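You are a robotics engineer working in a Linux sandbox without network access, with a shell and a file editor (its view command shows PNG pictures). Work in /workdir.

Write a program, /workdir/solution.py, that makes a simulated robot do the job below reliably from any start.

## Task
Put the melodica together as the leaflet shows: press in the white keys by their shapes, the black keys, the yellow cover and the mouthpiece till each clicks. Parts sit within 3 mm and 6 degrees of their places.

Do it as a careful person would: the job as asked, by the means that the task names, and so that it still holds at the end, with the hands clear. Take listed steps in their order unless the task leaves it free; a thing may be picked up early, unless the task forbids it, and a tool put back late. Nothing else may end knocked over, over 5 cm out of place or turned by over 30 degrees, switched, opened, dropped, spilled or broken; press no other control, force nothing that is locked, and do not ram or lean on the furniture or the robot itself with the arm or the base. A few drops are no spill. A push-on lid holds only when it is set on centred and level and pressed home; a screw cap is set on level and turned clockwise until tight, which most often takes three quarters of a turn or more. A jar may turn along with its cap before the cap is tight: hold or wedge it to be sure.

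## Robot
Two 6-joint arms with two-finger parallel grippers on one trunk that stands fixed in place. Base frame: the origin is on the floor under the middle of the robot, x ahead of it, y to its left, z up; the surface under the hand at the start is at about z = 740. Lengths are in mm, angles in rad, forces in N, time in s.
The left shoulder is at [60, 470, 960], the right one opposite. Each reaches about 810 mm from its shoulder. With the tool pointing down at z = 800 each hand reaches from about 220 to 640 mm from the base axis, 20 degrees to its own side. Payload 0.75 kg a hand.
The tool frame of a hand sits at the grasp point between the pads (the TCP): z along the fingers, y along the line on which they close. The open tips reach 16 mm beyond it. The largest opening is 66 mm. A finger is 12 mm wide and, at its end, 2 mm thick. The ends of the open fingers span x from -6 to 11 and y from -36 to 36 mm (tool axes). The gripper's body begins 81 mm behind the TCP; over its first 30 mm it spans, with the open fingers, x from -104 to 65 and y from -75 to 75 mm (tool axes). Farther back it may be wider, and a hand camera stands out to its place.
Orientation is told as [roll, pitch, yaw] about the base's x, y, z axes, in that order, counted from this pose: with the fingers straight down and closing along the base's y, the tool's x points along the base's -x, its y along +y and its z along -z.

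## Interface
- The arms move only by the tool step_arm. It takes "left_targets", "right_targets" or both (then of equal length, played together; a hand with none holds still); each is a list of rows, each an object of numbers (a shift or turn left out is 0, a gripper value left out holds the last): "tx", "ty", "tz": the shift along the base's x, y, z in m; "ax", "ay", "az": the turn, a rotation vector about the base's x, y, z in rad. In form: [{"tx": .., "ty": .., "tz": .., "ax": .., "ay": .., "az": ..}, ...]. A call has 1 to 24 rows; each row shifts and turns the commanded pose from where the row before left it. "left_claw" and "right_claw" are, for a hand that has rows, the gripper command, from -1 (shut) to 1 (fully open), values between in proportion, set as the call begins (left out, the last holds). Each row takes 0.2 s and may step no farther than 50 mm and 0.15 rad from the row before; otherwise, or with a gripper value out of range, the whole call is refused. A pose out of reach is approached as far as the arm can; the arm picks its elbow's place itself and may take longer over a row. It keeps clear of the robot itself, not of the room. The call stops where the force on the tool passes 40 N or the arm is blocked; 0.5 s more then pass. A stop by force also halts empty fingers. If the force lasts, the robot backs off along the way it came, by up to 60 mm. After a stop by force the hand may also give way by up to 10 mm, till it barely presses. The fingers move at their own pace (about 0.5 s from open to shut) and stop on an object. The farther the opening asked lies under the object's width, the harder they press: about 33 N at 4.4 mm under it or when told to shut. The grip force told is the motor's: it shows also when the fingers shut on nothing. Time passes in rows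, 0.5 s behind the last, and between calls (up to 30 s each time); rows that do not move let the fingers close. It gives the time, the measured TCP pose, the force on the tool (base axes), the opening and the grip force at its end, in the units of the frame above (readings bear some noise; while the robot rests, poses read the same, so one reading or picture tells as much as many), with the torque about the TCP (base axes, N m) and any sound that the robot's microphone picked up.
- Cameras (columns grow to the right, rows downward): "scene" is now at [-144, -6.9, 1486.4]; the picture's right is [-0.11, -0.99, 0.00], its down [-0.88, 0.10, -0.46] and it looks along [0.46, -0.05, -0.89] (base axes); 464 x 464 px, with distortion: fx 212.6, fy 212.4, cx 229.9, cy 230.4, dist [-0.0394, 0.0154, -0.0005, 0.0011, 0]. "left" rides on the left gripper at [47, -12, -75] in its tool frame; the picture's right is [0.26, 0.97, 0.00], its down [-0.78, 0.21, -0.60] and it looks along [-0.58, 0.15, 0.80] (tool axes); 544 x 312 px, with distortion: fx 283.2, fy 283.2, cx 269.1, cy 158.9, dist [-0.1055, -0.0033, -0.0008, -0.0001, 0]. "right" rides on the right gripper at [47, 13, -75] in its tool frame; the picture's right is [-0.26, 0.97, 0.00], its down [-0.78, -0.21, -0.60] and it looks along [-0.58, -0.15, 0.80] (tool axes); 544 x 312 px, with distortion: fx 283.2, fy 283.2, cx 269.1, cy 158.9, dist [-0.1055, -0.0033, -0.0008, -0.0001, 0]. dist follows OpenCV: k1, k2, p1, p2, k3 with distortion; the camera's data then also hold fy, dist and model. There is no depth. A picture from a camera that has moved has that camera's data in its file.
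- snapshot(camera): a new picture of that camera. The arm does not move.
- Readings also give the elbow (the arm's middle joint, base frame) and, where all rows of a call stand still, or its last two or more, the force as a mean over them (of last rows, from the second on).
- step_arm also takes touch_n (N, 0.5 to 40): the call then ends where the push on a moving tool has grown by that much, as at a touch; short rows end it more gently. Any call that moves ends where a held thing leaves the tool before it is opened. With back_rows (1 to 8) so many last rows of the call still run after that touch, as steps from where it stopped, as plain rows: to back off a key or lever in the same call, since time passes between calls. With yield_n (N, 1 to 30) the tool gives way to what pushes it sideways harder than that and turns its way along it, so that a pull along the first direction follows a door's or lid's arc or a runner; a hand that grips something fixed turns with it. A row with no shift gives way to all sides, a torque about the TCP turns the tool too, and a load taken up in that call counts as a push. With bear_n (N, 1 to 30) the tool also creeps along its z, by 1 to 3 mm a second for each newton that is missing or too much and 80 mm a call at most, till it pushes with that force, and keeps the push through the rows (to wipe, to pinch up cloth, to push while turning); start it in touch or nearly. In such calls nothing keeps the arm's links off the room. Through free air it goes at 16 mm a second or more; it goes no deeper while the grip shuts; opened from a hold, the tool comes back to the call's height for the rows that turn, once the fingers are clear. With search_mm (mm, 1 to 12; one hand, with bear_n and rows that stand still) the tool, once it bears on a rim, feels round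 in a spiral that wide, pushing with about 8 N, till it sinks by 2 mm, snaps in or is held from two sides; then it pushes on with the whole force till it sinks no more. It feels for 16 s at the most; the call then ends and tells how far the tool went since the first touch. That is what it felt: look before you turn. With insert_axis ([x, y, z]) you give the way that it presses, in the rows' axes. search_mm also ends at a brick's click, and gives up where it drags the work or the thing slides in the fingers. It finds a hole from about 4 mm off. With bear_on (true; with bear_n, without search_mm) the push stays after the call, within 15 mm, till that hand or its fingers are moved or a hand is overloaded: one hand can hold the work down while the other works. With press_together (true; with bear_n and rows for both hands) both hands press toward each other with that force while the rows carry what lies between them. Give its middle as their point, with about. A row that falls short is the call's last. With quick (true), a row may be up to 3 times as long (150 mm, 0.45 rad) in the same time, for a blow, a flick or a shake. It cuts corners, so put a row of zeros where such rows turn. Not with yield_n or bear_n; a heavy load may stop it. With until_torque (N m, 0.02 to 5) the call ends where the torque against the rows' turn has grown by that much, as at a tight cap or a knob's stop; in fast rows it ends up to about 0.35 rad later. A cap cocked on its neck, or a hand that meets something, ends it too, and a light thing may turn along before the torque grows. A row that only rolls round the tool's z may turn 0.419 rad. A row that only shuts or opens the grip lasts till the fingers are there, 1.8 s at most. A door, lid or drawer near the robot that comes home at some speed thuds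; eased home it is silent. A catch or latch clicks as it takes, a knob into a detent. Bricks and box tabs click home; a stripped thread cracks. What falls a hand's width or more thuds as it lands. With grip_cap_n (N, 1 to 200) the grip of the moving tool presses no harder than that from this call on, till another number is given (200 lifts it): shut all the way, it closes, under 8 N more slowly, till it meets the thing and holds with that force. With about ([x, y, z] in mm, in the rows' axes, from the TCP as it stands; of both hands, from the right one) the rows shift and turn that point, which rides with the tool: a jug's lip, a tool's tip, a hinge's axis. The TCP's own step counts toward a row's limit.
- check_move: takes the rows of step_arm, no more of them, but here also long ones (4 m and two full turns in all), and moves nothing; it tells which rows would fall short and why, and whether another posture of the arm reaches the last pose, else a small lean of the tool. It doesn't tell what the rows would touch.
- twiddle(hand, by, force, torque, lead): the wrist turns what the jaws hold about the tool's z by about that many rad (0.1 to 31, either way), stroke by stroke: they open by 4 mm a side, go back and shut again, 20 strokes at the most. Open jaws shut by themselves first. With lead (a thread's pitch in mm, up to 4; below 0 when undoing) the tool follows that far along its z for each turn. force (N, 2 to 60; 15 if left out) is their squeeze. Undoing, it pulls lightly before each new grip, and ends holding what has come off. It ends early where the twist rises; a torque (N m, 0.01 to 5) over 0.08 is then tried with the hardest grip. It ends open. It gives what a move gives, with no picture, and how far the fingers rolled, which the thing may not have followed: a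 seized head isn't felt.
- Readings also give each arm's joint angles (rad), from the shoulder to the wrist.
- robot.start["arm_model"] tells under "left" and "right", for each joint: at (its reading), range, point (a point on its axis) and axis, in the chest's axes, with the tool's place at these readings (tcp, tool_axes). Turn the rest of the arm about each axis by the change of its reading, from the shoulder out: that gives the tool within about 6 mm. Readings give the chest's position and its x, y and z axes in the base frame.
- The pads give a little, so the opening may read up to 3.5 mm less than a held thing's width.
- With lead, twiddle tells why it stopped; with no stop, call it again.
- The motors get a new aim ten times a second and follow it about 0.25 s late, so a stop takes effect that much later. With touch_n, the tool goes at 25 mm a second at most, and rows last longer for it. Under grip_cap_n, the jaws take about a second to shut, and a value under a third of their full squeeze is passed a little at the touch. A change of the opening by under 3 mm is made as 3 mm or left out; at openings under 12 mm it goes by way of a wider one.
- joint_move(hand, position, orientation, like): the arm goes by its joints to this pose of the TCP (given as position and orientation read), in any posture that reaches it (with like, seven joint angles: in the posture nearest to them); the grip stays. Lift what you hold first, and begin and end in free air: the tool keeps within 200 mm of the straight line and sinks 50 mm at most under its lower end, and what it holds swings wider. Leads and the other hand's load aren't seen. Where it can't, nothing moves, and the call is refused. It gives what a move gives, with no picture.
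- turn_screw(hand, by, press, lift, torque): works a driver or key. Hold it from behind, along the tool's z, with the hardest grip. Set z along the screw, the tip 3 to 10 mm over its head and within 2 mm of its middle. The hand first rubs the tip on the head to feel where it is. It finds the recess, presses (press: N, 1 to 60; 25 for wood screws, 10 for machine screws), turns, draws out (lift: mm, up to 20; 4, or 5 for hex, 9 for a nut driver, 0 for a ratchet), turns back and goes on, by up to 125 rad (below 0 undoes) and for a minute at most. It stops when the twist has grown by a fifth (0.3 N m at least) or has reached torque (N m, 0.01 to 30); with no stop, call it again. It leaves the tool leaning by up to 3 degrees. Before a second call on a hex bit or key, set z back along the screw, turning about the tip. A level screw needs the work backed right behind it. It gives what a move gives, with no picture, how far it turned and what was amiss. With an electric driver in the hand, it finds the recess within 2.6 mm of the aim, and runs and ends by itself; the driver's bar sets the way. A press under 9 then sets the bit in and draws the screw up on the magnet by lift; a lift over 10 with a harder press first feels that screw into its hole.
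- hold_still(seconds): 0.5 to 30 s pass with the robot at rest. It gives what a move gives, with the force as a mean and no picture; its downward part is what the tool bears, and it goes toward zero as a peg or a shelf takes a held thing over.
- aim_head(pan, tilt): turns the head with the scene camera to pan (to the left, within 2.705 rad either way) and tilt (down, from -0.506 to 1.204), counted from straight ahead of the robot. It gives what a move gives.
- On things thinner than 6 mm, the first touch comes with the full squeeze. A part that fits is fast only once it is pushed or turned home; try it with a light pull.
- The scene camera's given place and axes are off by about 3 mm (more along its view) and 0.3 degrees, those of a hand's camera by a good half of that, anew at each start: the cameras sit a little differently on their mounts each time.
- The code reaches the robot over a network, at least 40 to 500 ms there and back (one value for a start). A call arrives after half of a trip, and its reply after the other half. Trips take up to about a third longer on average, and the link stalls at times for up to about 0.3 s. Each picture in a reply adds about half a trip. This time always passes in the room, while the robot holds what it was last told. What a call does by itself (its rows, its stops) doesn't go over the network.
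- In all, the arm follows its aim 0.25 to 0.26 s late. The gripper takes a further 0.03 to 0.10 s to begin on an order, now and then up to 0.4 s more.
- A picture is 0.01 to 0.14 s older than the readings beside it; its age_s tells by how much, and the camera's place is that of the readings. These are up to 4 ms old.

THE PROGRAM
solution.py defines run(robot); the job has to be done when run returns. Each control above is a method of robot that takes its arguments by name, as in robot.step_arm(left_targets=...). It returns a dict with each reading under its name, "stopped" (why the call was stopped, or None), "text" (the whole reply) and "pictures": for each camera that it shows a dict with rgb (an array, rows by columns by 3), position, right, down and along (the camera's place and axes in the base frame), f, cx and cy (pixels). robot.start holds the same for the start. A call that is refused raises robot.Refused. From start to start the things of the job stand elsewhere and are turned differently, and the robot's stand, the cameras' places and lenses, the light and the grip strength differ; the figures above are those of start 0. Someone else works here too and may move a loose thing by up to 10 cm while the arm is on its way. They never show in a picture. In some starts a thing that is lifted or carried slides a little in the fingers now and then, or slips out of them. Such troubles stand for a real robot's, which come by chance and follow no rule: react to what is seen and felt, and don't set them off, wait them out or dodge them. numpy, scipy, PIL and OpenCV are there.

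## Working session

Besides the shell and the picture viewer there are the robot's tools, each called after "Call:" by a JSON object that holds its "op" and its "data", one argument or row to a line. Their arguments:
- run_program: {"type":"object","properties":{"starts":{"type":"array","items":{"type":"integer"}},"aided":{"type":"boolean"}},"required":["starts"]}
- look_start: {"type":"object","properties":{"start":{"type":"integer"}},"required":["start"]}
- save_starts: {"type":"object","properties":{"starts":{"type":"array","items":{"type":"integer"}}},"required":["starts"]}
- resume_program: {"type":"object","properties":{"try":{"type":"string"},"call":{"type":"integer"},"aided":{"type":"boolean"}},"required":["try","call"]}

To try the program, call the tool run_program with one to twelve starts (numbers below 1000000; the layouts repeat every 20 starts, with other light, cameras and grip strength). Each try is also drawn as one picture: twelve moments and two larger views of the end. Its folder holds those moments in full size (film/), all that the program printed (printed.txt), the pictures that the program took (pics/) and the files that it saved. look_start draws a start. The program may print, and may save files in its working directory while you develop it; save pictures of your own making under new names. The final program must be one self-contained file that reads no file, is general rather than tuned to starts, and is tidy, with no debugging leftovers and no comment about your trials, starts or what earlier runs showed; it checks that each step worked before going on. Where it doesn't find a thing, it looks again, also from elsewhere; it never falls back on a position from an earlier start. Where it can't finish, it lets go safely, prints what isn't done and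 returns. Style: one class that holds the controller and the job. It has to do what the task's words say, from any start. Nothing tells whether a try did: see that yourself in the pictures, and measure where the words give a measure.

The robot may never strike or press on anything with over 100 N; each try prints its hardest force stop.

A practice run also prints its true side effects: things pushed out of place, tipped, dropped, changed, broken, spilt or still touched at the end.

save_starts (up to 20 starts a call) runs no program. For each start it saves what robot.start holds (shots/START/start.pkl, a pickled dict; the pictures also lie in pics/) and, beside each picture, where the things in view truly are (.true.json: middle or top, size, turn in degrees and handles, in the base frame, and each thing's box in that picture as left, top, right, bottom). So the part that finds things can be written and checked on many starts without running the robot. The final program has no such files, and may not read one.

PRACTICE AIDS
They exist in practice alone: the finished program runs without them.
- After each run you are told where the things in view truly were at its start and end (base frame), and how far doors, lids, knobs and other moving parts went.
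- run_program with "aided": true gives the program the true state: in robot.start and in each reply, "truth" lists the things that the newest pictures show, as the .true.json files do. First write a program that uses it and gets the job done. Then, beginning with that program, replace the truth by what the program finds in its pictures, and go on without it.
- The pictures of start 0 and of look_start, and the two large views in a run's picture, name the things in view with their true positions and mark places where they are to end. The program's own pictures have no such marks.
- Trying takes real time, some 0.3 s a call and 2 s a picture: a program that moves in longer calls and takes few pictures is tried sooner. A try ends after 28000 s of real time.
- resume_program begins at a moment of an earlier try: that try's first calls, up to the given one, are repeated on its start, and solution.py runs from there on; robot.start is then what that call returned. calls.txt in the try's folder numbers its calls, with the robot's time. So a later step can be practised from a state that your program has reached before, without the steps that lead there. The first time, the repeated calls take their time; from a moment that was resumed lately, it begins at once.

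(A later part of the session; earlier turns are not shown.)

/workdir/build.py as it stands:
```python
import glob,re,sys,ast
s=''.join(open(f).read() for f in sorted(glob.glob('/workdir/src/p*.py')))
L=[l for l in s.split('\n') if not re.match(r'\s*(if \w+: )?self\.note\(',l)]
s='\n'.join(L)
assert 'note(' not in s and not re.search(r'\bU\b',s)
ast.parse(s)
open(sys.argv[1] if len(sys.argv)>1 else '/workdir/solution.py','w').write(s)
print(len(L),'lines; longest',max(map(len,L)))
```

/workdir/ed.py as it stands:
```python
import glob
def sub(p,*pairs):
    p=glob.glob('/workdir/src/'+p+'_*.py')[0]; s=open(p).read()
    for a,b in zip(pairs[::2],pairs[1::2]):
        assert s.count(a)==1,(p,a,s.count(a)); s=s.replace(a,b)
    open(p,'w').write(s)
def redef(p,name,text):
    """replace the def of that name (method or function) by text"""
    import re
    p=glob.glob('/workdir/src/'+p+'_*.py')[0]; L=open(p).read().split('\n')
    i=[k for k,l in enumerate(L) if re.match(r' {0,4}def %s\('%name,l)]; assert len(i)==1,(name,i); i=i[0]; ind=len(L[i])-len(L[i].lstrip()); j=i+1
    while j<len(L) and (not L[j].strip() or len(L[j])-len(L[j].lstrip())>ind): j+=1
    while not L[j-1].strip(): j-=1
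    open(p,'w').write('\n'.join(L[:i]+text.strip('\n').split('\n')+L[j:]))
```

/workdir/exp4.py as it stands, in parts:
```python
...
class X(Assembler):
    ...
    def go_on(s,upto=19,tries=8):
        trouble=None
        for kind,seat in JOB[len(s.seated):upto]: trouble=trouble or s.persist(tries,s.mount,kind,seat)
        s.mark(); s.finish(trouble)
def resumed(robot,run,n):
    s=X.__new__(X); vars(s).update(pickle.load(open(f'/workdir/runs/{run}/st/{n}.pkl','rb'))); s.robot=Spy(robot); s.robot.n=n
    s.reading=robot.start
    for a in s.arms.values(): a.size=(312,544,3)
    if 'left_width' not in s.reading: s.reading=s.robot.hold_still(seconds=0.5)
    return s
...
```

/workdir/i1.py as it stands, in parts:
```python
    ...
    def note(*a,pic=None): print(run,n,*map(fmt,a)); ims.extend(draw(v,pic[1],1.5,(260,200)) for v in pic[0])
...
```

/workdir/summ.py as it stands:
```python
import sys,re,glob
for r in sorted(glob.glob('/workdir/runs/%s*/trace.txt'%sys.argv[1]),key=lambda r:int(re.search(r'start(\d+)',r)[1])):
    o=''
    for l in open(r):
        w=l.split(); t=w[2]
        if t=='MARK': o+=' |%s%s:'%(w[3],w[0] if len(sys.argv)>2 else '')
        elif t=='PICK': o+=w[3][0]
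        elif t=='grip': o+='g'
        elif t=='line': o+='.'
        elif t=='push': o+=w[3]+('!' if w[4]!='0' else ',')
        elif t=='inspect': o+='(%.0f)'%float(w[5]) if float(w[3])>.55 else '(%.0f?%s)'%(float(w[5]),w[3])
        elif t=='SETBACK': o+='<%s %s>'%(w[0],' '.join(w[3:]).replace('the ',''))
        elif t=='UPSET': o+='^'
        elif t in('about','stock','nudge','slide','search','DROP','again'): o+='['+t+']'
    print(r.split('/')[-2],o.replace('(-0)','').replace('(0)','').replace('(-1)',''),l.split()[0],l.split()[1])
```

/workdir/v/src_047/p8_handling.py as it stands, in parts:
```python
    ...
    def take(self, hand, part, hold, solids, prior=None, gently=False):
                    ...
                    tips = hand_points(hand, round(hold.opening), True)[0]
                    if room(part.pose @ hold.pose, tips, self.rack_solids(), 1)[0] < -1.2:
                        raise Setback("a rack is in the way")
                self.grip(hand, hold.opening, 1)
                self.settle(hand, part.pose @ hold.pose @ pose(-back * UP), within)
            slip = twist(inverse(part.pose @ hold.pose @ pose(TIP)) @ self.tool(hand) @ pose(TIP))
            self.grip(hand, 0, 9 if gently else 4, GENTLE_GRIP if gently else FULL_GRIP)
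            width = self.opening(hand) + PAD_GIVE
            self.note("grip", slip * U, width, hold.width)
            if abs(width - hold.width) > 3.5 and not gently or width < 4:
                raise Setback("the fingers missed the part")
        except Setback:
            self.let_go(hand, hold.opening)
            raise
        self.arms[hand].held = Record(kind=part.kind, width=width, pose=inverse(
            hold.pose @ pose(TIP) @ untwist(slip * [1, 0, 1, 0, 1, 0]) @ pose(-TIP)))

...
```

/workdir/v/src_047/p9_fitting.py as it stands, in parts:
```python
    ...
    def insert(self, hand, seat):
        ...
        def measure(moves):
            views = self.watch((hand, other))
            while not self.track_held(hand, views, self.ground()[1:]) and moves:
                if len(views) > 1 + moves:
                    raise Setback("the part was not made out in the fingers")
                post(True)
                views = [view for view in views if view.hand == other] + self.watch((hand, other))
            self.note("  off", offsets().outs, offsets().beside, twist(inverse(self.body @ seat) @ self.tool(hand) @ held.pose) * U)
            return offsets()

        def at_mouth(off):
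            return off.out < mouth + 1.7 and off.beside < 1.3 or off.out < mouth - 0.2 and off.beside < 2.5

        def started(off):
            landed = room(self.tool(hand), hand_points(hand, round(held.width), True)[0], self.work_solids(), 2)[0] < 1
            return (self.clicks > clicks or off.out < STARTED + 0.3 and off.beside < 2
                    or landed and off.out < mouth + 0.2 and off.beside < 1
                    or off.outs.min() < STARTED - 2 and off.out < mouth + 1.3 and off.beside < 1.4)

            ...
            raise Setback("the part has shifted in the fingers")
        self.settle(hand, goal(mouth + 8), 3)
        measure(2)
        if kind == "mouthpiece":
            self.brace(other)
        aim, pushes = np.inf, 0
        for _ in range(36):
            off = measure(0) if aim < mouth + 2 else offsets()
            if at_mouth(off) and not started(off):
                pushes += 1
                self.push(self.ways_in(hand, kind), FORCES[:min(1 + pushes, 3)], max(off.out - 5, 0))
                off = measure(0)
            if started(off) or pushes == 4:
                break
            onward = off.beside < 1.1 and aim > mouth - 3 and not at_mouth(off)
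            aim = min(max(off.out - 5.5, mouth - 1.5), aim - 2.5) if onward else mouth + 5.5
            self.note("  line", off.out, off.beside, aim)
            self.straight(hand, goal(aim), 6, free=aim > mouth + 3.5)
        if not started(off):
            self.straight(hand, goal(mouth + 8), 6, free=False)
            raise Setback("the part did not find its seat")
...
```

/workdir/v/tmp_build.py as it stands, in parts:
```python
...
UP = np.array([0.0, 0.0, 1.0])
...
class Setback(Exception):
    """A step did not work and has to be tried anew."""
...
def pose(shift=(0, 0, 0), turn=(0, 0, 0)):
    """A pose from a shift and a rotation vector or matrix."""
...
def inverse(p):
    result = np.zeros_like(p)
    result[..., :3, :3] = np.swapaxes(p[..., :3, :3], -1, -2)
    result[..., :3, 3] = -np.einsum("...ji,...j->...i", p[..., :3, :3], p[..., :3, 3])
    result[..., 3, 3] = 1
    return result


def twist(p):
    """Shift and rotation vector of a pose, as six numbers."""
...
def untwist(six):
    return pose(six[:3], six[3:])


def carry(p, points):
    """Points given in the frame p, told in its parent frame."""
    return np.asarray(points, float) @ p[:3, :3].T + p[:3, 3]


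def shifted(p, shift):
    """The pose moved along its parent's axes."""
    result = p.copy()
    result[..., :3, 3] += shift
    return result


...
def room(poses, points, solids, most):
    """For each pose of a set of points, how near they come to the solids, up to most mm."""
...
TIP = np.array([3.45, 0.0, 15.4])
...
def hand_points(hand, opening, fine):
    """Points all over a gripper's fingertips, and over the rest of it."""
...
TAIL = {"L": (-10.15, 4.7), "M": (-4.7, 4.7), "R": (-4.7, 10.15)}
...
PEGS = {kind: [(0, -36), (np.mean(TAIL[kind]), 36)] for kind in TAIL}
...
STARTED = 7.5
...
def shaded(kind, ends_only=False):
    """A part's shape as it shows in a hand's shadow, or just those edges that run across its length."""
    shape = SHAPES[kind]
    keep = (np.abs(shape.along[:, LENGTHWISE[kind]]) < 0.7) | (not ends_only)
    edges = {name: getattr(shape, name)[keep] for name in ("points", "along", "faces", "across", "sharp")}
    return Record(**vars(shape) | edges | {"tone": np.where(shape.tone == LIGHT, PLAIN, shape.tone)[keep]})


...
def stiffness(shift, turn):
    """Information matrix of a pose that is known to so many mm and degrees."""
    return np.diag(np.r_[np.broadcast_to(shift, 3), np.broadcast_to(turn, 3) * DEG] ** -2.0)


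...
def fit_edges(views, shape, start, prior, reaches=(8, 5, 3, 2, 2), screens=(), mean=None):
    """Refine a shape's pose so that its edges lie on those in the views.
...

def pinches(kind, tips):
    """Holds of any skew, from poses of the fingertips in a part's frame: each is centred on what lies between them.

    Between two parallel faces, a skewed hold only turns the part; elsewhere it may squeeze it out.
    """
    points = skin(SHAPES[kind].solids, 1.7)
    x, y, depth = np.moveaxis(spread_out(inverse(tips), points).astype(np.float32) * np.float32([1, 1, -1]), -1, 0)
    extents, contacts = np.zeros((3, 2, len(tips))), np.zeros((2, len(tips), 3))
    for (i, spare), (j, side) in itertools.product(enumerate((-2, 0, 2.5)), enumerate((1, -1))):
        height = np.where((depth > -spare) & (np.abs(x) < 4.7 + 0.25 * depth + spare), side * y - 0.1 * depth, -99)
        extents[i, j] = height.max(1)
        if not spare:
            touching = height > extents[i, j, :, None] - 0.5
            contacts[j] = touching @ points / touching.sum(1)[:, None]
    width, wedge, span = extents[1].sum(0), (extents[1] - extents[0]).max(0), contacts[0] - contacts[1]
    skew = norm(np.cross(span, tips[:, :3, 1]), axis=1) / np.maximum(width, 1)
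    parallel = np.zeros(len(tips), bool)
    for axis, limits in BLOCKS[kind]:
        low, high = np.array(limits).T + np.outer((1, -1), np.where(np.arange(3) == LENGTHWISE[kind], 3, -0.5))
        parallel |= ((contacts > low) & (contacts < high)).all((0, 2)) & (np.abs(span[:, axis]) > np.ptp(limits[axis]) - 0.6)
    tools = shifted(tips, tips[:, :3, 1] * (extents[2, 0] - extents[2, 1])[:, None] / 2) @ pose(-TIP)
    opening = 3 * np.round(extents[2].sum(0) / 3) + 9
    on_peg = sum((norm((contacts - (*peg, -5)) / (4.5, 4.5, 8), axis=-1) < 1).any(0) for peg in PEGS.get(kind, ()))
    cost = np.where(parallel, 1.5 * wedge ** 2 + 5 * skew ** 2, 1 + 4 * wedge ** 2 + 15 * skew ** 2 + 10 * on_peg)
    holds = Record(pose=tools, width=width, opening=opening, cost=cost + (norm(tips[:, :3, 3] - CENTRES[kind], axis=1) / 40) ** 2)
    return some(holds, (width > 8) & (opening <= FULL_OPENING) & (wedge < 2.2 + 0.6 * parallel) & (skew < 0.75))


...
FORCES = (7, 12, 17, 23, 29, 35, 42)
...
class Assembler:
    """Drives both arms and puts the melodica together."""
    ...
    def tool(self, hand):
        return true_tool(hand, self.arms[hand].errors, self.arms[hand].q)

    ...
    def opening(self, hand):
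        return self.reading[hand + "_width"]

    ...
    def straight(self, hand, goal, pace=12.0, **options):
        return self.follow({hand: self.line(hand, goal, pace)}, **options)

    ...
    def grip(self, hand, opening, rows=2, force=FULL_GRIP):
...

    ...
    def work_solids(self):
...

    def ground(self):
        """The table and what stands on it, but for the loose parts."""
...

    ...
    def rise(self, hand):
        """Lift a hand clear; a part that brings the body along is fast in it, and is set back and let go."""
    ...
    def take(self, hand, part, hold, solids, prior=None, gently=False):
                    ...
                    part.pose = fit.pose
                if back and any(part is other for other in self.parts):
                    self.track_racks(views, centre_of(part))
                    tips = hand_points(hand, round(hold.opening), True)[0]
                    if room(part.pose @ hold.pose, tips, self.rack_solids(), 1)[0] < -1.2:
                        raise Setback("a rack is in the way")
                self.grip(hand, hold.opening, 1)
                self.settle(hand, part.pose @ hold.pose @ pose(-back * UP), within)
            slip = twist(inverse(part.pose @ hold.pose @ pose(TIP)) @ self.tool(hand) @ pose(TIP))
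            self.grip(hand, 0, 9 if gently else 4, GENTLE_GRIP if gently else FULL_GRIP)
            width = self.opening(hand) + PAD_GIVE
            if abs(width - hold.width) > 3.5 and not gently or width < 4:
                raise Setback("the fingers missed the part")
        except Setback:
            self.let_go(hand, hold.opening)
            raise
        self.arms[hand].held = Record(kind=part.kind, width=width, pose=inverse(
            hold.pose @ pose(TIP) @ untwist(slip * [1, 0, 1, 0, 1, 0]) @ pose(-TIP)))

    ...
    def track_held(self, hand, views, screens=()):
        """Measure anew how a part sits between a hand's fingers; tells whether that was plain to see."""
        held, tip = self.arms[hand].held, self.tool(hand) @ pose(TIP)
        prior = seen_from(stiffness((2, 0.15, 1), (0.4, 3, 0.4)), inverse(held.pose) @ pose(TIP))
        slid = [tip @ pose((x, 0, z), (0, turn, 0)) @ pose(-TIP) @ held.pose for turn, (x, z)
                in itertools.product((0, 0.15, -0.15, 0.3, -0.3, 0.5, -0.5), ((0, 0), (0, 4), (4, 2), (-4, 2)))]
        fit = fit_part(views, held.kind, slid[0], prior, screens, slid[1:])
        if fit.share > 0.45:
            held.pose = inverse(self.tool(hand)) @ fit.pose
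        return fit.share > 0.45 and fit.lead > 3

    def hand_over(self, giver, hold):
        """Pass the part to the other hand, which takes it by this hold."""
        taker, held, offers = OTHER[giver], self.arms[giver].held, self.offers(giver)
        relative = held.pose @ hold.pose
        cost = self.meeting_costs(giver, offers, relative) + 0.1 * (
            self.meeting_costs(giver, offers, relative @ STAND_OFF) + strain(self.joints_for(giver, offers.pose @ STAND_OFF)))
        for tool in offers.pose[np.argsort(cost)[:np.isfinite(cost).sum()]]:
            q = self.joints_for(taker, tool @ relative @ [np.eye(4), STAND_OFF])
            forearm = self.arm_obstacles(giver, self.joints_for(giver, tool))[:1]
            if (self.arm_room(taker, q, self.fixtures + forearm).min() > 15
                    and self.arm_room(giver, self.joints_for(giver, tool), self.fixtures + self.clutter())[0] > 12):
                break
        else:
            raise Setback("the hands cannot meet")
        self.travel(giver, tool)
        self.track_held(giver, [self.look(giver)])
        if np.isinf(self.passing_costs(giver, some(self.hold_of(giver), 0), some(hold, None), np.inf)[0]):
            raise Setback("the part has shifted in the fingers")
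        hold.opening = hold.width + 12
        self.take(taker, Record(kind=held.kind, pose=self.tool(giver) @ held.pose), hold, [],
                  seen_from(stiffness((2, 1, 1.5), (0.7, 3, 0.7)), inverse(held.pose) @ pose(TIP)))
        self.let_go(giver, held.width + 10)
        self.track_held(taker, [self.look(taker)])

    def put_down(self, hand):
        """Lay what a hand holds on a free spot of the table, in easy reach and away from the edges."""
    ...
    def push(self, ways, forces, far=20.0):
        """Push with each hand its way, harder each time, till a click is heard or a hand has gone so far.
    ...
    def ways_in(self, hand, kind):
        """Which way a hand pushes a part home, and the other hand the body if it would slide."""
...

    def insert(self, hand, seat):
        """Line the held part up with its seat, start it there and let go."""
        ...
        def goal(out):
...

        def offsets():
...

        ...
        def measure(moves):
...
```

```bash
cd /workdir && cat > e_.py <<'E'
from ed import *
sub('p8','''    def hand_over(self, giver, hold):''','''    def check_shape(self, hand, views):
        """Lay a held white key aside if its tail turns out to be cut in another way."""
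        held = self.arms[hand].held
        shares = {kind: fit_edges(views, shaded(kind), self.tool(hand) @ held.pose, stiffness(0.5, 0.3), (3, 2),
                                  self.ground()[1:]).share for kind in TAIL}
        self.note("shape", held.kind, list(shares.values()))
        if max(shares.values()) > shares[held.kind] + 0.06:
            self.rise(hand)
            self.put_down(hand)
            raise Setback("the key has another shape")

    def grip_higher(self, hand):
        """Shift the fingers up a part that stands on its pegs, too near to let it topple."""
        held, before = self.arms[hand].held, self.tool(hand)
        self.grip(hand, held.width + 3, 3)
        self.straight(hand, shifted(before, 3.5 * UP), 3, free=False)
        self.grip(hand, 0, 4)
        self.note("regrip", twist(inverse(before) @ self.tool(hand)) * U, self.opening(hand))
        held.pose = inverse(slid(inverse(before) @ self.tool(hand))) @ held.pose

    def hand_over(self, giver, hold):''',
'''            slip = twist(inverse(part.pose @ hold.pose @ pose(TIP)) @ self.tool(hand) @ pose(TIP))
''','''            error = inverse(part.pose @ hold.pose) @ self.tool(hand)
''','''self.note("grip", slip * U,''','''self.note("grip", twist(error) * U,''',
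'''pose=inverse(
            hold.pose @ pose(TIP) @ untwist(slip * [1, 0, 1, 0, 1, 0]) @ pose(-TIP)))''','''pose=inverse(hold.pose @ slid(error)))''',
'''        slid = [tip @''','''        starts = [tip @''','''                in itertools.product((0, 0.15,''','''                  in itertools.product((0, 0.15,''',
'''slid[0], prior, screens, slid[1:])''','''starts[0], prior, screens, starts[1:])''')
sub('p4g','''def pinches(kind, tips):''','''def slid(error):
    """What is left of an error of the tool's pose once the fingers have closed and squared the part between them."""
    return pose(TIP) @ untwist(twist(pose(-TIP) @ error @ pose(TIP)) * [1, 0, 1, 0, 1, 0]) @ pose(-TIP)


def pinches(kind, tips):''')
sub('p9','''            self.note("  off",''','''            if moves and kind in TAIL:
                self.check_shape(hand, views)
            self.note("  off",''',
'''        def started(off):
            landed = room(self.tool(hand), hand_points(hand, round(held.width), True)[0], self.work_solids(), 2)[0] < 1
            return (self.clicks > clicks or off.out < STARTED + 0.3 and off.beside < 2
                    or landed and off.out < mouth + 0.2 and off.beside < 1
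''','''        def landed():
            return room(self.tool(hand), hand_points(hand, round(held.width), True)[0], self.work_solids(), 2)[0] < 1

        def started(off):
            return (self.clicks > clicks or off.out < STARTED + 0.3 and off.beside < 2
''','''            if at_mouth(off) and not started(off):
                pushes += 1
''','''            if at_mouth(off) and not started(off):
                if kind in PEGS and off.out < mouth + 0.5 and landed():
                    self.grip_higher(hand)
                pushes += 1
''')
E
PYTHONPATH=. python e_.py && python build.py v/tmp_build.py && grep -n "slid\b" src/*.py | cut -c1-140; sed -n '/aim, pushes = /,/self.let_go/p' src/p9_fitting.py
```

```text
2706 lines; longest 134
src/p4g_grasps.py:83:def slid(error):
src/p5_controller.py:173:        """Kalman update of sag and friction from the joints that have just slid to rest."""
src/p5_controller.py:178:        slid = np.abs(way) > 0.99
src/p5_controller.py:179:        rows = np.hstack([np.linalg.inv(jacobian(hand, arm.q)), drive_terms(arm.q, way)])[slid]
src/p5_controller.py:181:        surprise = (backward(hand, arm.command) - arm.q)[slid] - rows @ arm.drive
src/p8_handling.py:81:        self.arms[hand].held = Record(kind=part.kind, width=width, pose=inverse(hold.pose @ slid(error)))
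src/p8_handling.py:165:        held.pose = inverse(slid(inverse(before) @ self.tool(hand))) @ held.pose
        aim, pushes = np.inf, 0
        for _ in range(36):
            off = measure(0) if aim < mouth + 2 else offsets()
            if at_mouth(off) and not started(off):
                if kind in PEGS and off.out < mouth + 0.5 and landed():
                    self.grip_higher(hand)
                pushes += 1
                self.push(self.ways_in(hand, kind), FORCES[:min(1 + pushes, 3)], max(off.out - 5, 0))
                off = measure(0)
            if started(off) or pushes == 4:
                break
            onward = off.beside < 1.1 and aim > mouth - 3 and not at_mouth(off)
            aim = min(max(off.out - 5.5, mouth - 1.5), aim - 2.5) if onward else mouth + 5.5
            self.note("  line", off.out, off.beside, aim)
            self.straight(hand, goal(aim), 6, free=aim > mouth + 3.5)
        if not started(off):
            self.straight(hand, goal(mouth + 8), 6, free=False)
            raise Setback("the part did not find its seat")
        self.standing = clicks
        if self.clicks == clicks and np.ptp(off.outs) < 3:
            free = kind != "cover" and crowding(hand, goal(0)[None], held.width, self.obstacles(), np.zeros(1))[0] < np.inf
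            if free or off.out > STARTED - 1:
                self.push(self.ways_in(hand, kind), FORCES[1:2 + free * (2 if kind == "mouthpiece" else 1)])
        self.let_go(hand, held.width + 6)
```

```bash
cd /workdir && cat > e_.py <<'E'
from ed import *
sub('p4g','def slid(error)','def squared(error)')
sub('p8','hold.pose @ slid(error)','hold.pose @ squared(error)','inverse(slid(inverse','inverse(squared(inverse')
sub('p9','''        def landed():
            return room(self.tool(hand), hand_points(hand, round(held.width), True)[0], self.work_solids(), 2)[0] < 1
''','''        def landed(off):
            gap = room(self.tool(hand), hand_points(hand, round(held.width), True)[0], self.work_solids(), 2)[0]
            return kind in PEGS and gap < 1 and off.out < mouth + 0.5 and off.beside < 1.2
''','''        aim, pushes = np.inf, 0
        for _ in range(36):
            off = measure(0) if aim < mouth + 2 else offsets()
            if at_mouth(off) and not started(off):
                if kind in PEGS and off.out < mouth + 0.5 and landed():
                    self.grip_higher(hand)
                pushes += 1
                self.push(self.ways_in(hand, kind), FORCES[:min(1 + pushes, 3)], max(off.out - 5, 0))
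                off = measure(0)
            if started(off) or pushes == 4:
                break
            onward = off.beside < 1.1 and aim > mouth - 3 and not at_mouth(off)
            aim = min(max(off.out - 5.5, mouth - 1.5), aim - 2.5) if onward else mouth + 5.5
            self.note("  line", off.out, off.beside, aim)
            self.straight(hand, goal(aim), 6, free=aim > mouth + 3.5)
''','''        aim, done = np.inf, ["move"]
        for _ in range(40):
            off = measure(0) if aim < mouth + 2 or done[-1] != "move" else offsets()
            if started(off) or done.count("push") == 4:
                break
            if landed(off) and "regrip" not in done:
                done.append("regrip")
                self.grip_higher(hand)
            elif at_mouth(off) and done[-1] != "push":
                done.append("push")
                self.push(self.ways_in(hand, kind), FORCES[:min(1 + done.count("push"), 3)], max(off.out - 5, 0))
            else:
                done.append("move")
                onward = off.beside < 1.1 and aim > mouth - 3 and not at_mouth(off)
                aim = min(max(off.out - 5.5, mouth - 1.5), aim - 2.5) if onward else mouth + 5.5
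                self.note("  line", off.out, off.beside, aim)
                self.straight(hand, goal(aim), 6, free=aim > mouth + 3.5)
''')
E
PYTHONPATH=. python e_.py && python build.py v/tmp_build.py
cat > solution.py <<'E'
import sys; sys.path.insert(0,'/workdir')
from exp4 import *
import exp4
def take(s,hand,part,hold,*a,**k):
    if part.kind in TAIL and hold.pose[2,2]<-.9 and carry(hold.pose,TIP)[2]>7: hold.pose=hold.pose@pose(1.2*UP)
    Assembler.take(s,hand,part,hold,*a,**k)
X.take=take
def run(robot):
    s=resumed(robot,'047_start319',int(sorted(os.listdir('/workdir/runs/047_start319/st'),key=lambda p:(len(p),p))[0][:-4]))
    s.go_on(10,tries=10)
E
ls runs/047_start319/st | sort -n | head -2
```

```text
2709 lines; longest 134
120.pkl
175.pkl
```

Call:
{"op": "resume_program", "data": {
  "try": "047_start319",
  "call": 120
}}

```text
start 319: the program ran to its end; ended at 857 s after 559 calls; force stops 0; side effects: none; picture: runs/048_start319/film.png
truly, at the start (base frame, mm): melodica body middle [452.0, 28.0, 758.0], turned -70.0 degrees; white melodica key middle [292.0, -387.0, 758.0], turned -95.0 degrees; white melodica key middle [322.0, -259.0, 758.0], turned -89.0 degrees; white melodica key middle [435.0, -353.0, 758.0], turned -95.0 degrees; white melodica key middle [369.0, -502.0, 750.0], turned -92.0 degrees; white melodica key middle [299.0, -297.0, 758.0], turned -95.0 degrees; white melodica key middle [431.0, -398.0, 758.0], turned -95.0 degrees; white melodica key middle [454.0, -190.0, 750.0], turned 87.0 degrees; white melodica key middle [296.0, -342.0, 758.0], turned -95.0 degrees; white melodica key middle [614.0, -477.0, 750.0], turned -59.0 degrees; white melodica key middle [439.0, -308.0, 758.0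], turned -95.0 degrees; black melodica key middle [310.0, 425.0, 745.0], turned -116.0 degrees; black melodica key middle [426.0, 326.0, 763.0], turned -89.0 degrees; black melodica key middle [427.0, 281.0, 763.0], turned -89.0 degrees; black melodica key middle [428.0, 236.0, 763.0], turned -89.0 degrees; black melodica key middle [538.0, 374.0, 763.0], turned 129.0 degrees
truly, at the end (base frame, mm): melodica body middle [436.0, 20.0, 758.0], turned -71.0 degrees; white melodica key middle [418.0, 48.0, 766.0], turned -71.0 degrees; white melodica key middle [425.0, 28.0, 766.0], turned -71.0 degrees; white melodica key middle [439.0, -13.0, 766.0], turned -71.0 degrees; white melodica key middle [446.0, -33.0, 766.0], turned -71.0 degrees; white melodica key middle [432.0, 7.0, 766.0], turned -71.0 degrees; white melodica key middle [453.0, -54.0, 766.0], turned -71.0 degrees; white melodica key middle [460.0, -74.0, 765.0], turned -71.0 degrees; white melodica key middle [397.0, 109.0, 766.0], turned -71.0 degrees; white melodica key middle [404.0, 89.0, 766.0], turned -71.0 degrees; white melodica key middle [411.0, 68.0, 766.0], turned -71.0 degrees; black melodica key middle [310.0, 425.0, 745.0], turned -116.0 degrees; black melodica key middle [426.0, 326.0, 763.0], turned -89.0 degrees; black melodica key middle [427.0, 281.0, 763.0], turned -89.0 degrees; black melodica key middle [428.0, 236.0, 763.0], turned -89.0 degrees; black melodica key middle [538.0, 374.0, 763.0], turned 129.0 degrees
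All parts are in place.
```

```bash
cd /workdir && python summ.py 048 x | head -80; grep -E "regrip|shape|SETBACK" runs/048_start319/trace.txt | head -60
```

```text
048_start319  |0#120:Lggggg<#199 part could not be set from that hold> |0#199:[about]Lgg..7,12,12,(6)12! |1#272:Mg.....12! |2#306:Rg..7,12! |3#336:Lgg<#369 part has shifted in fingers> |3#372:gg...7,12,(6)12! |4#439:Mg......7,12! |5#479:Mg.........7,12! |6#521:Rg...7,12! |7#554:Lg..7,(6)12,17! |8#599:Mg..7,12! |9#629:Rg..7,(7)12,17! |10#677: #677 t850
#199 t287 SETBACK the part could not be set from that hold
#243 t350 shape L (0.87 0.73 0.43)
#246 t352 shape L (0.90 0.74 0.46)
#289 t408 shape M (0.54 0.69 0.53)
#292 t410 shape M (0.62 0.80 0.61)
#321 t443 shape R (0.45 0.57 0.76)
#324 t445 shape R (0.46 0.63 0.85)
#369 t503 shape L (0.86 0.72 0.53)
#369 t503 SETBACK the part has shifted in the fingers
#408 t558 shape L (0.86 0.68 0.49)
#411 t560 shape L (0.89 0.72 0.45)
#456 t612 shape M (0.64 0.76 0.67)
#459 t614 shape M (0.65 0.82 0.72)
#495 t651 shape M (0.74 0.82 0.69)
#498 t653 shape M (0.67 0.84 0.71)
#536 t694 shape R (0.48 0.64 0.81)
#539 t696 shape R (0.50 0.62 0.81)
#569 t730 shape L (0.86 0.49 0.40)
#572 t732 shape L (0.87 0.52 0.44)
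#579 t739 regrip [-1.1 0.2 -4.7 -0.1 -0.2 -0.0] 19.20
#614 t780 shape M (0.67 0.79 0.72)
#617 t782 shape M (0.66 0.84 0.74)
#644 t816 shape R (0.37 0.64 0.81)
#647 t818 shape R (0.37 0.63 0.83)
#654 t825 regrip [0.6 -1.4 -2.8 0.3 0.1 0.2] 19.40
```

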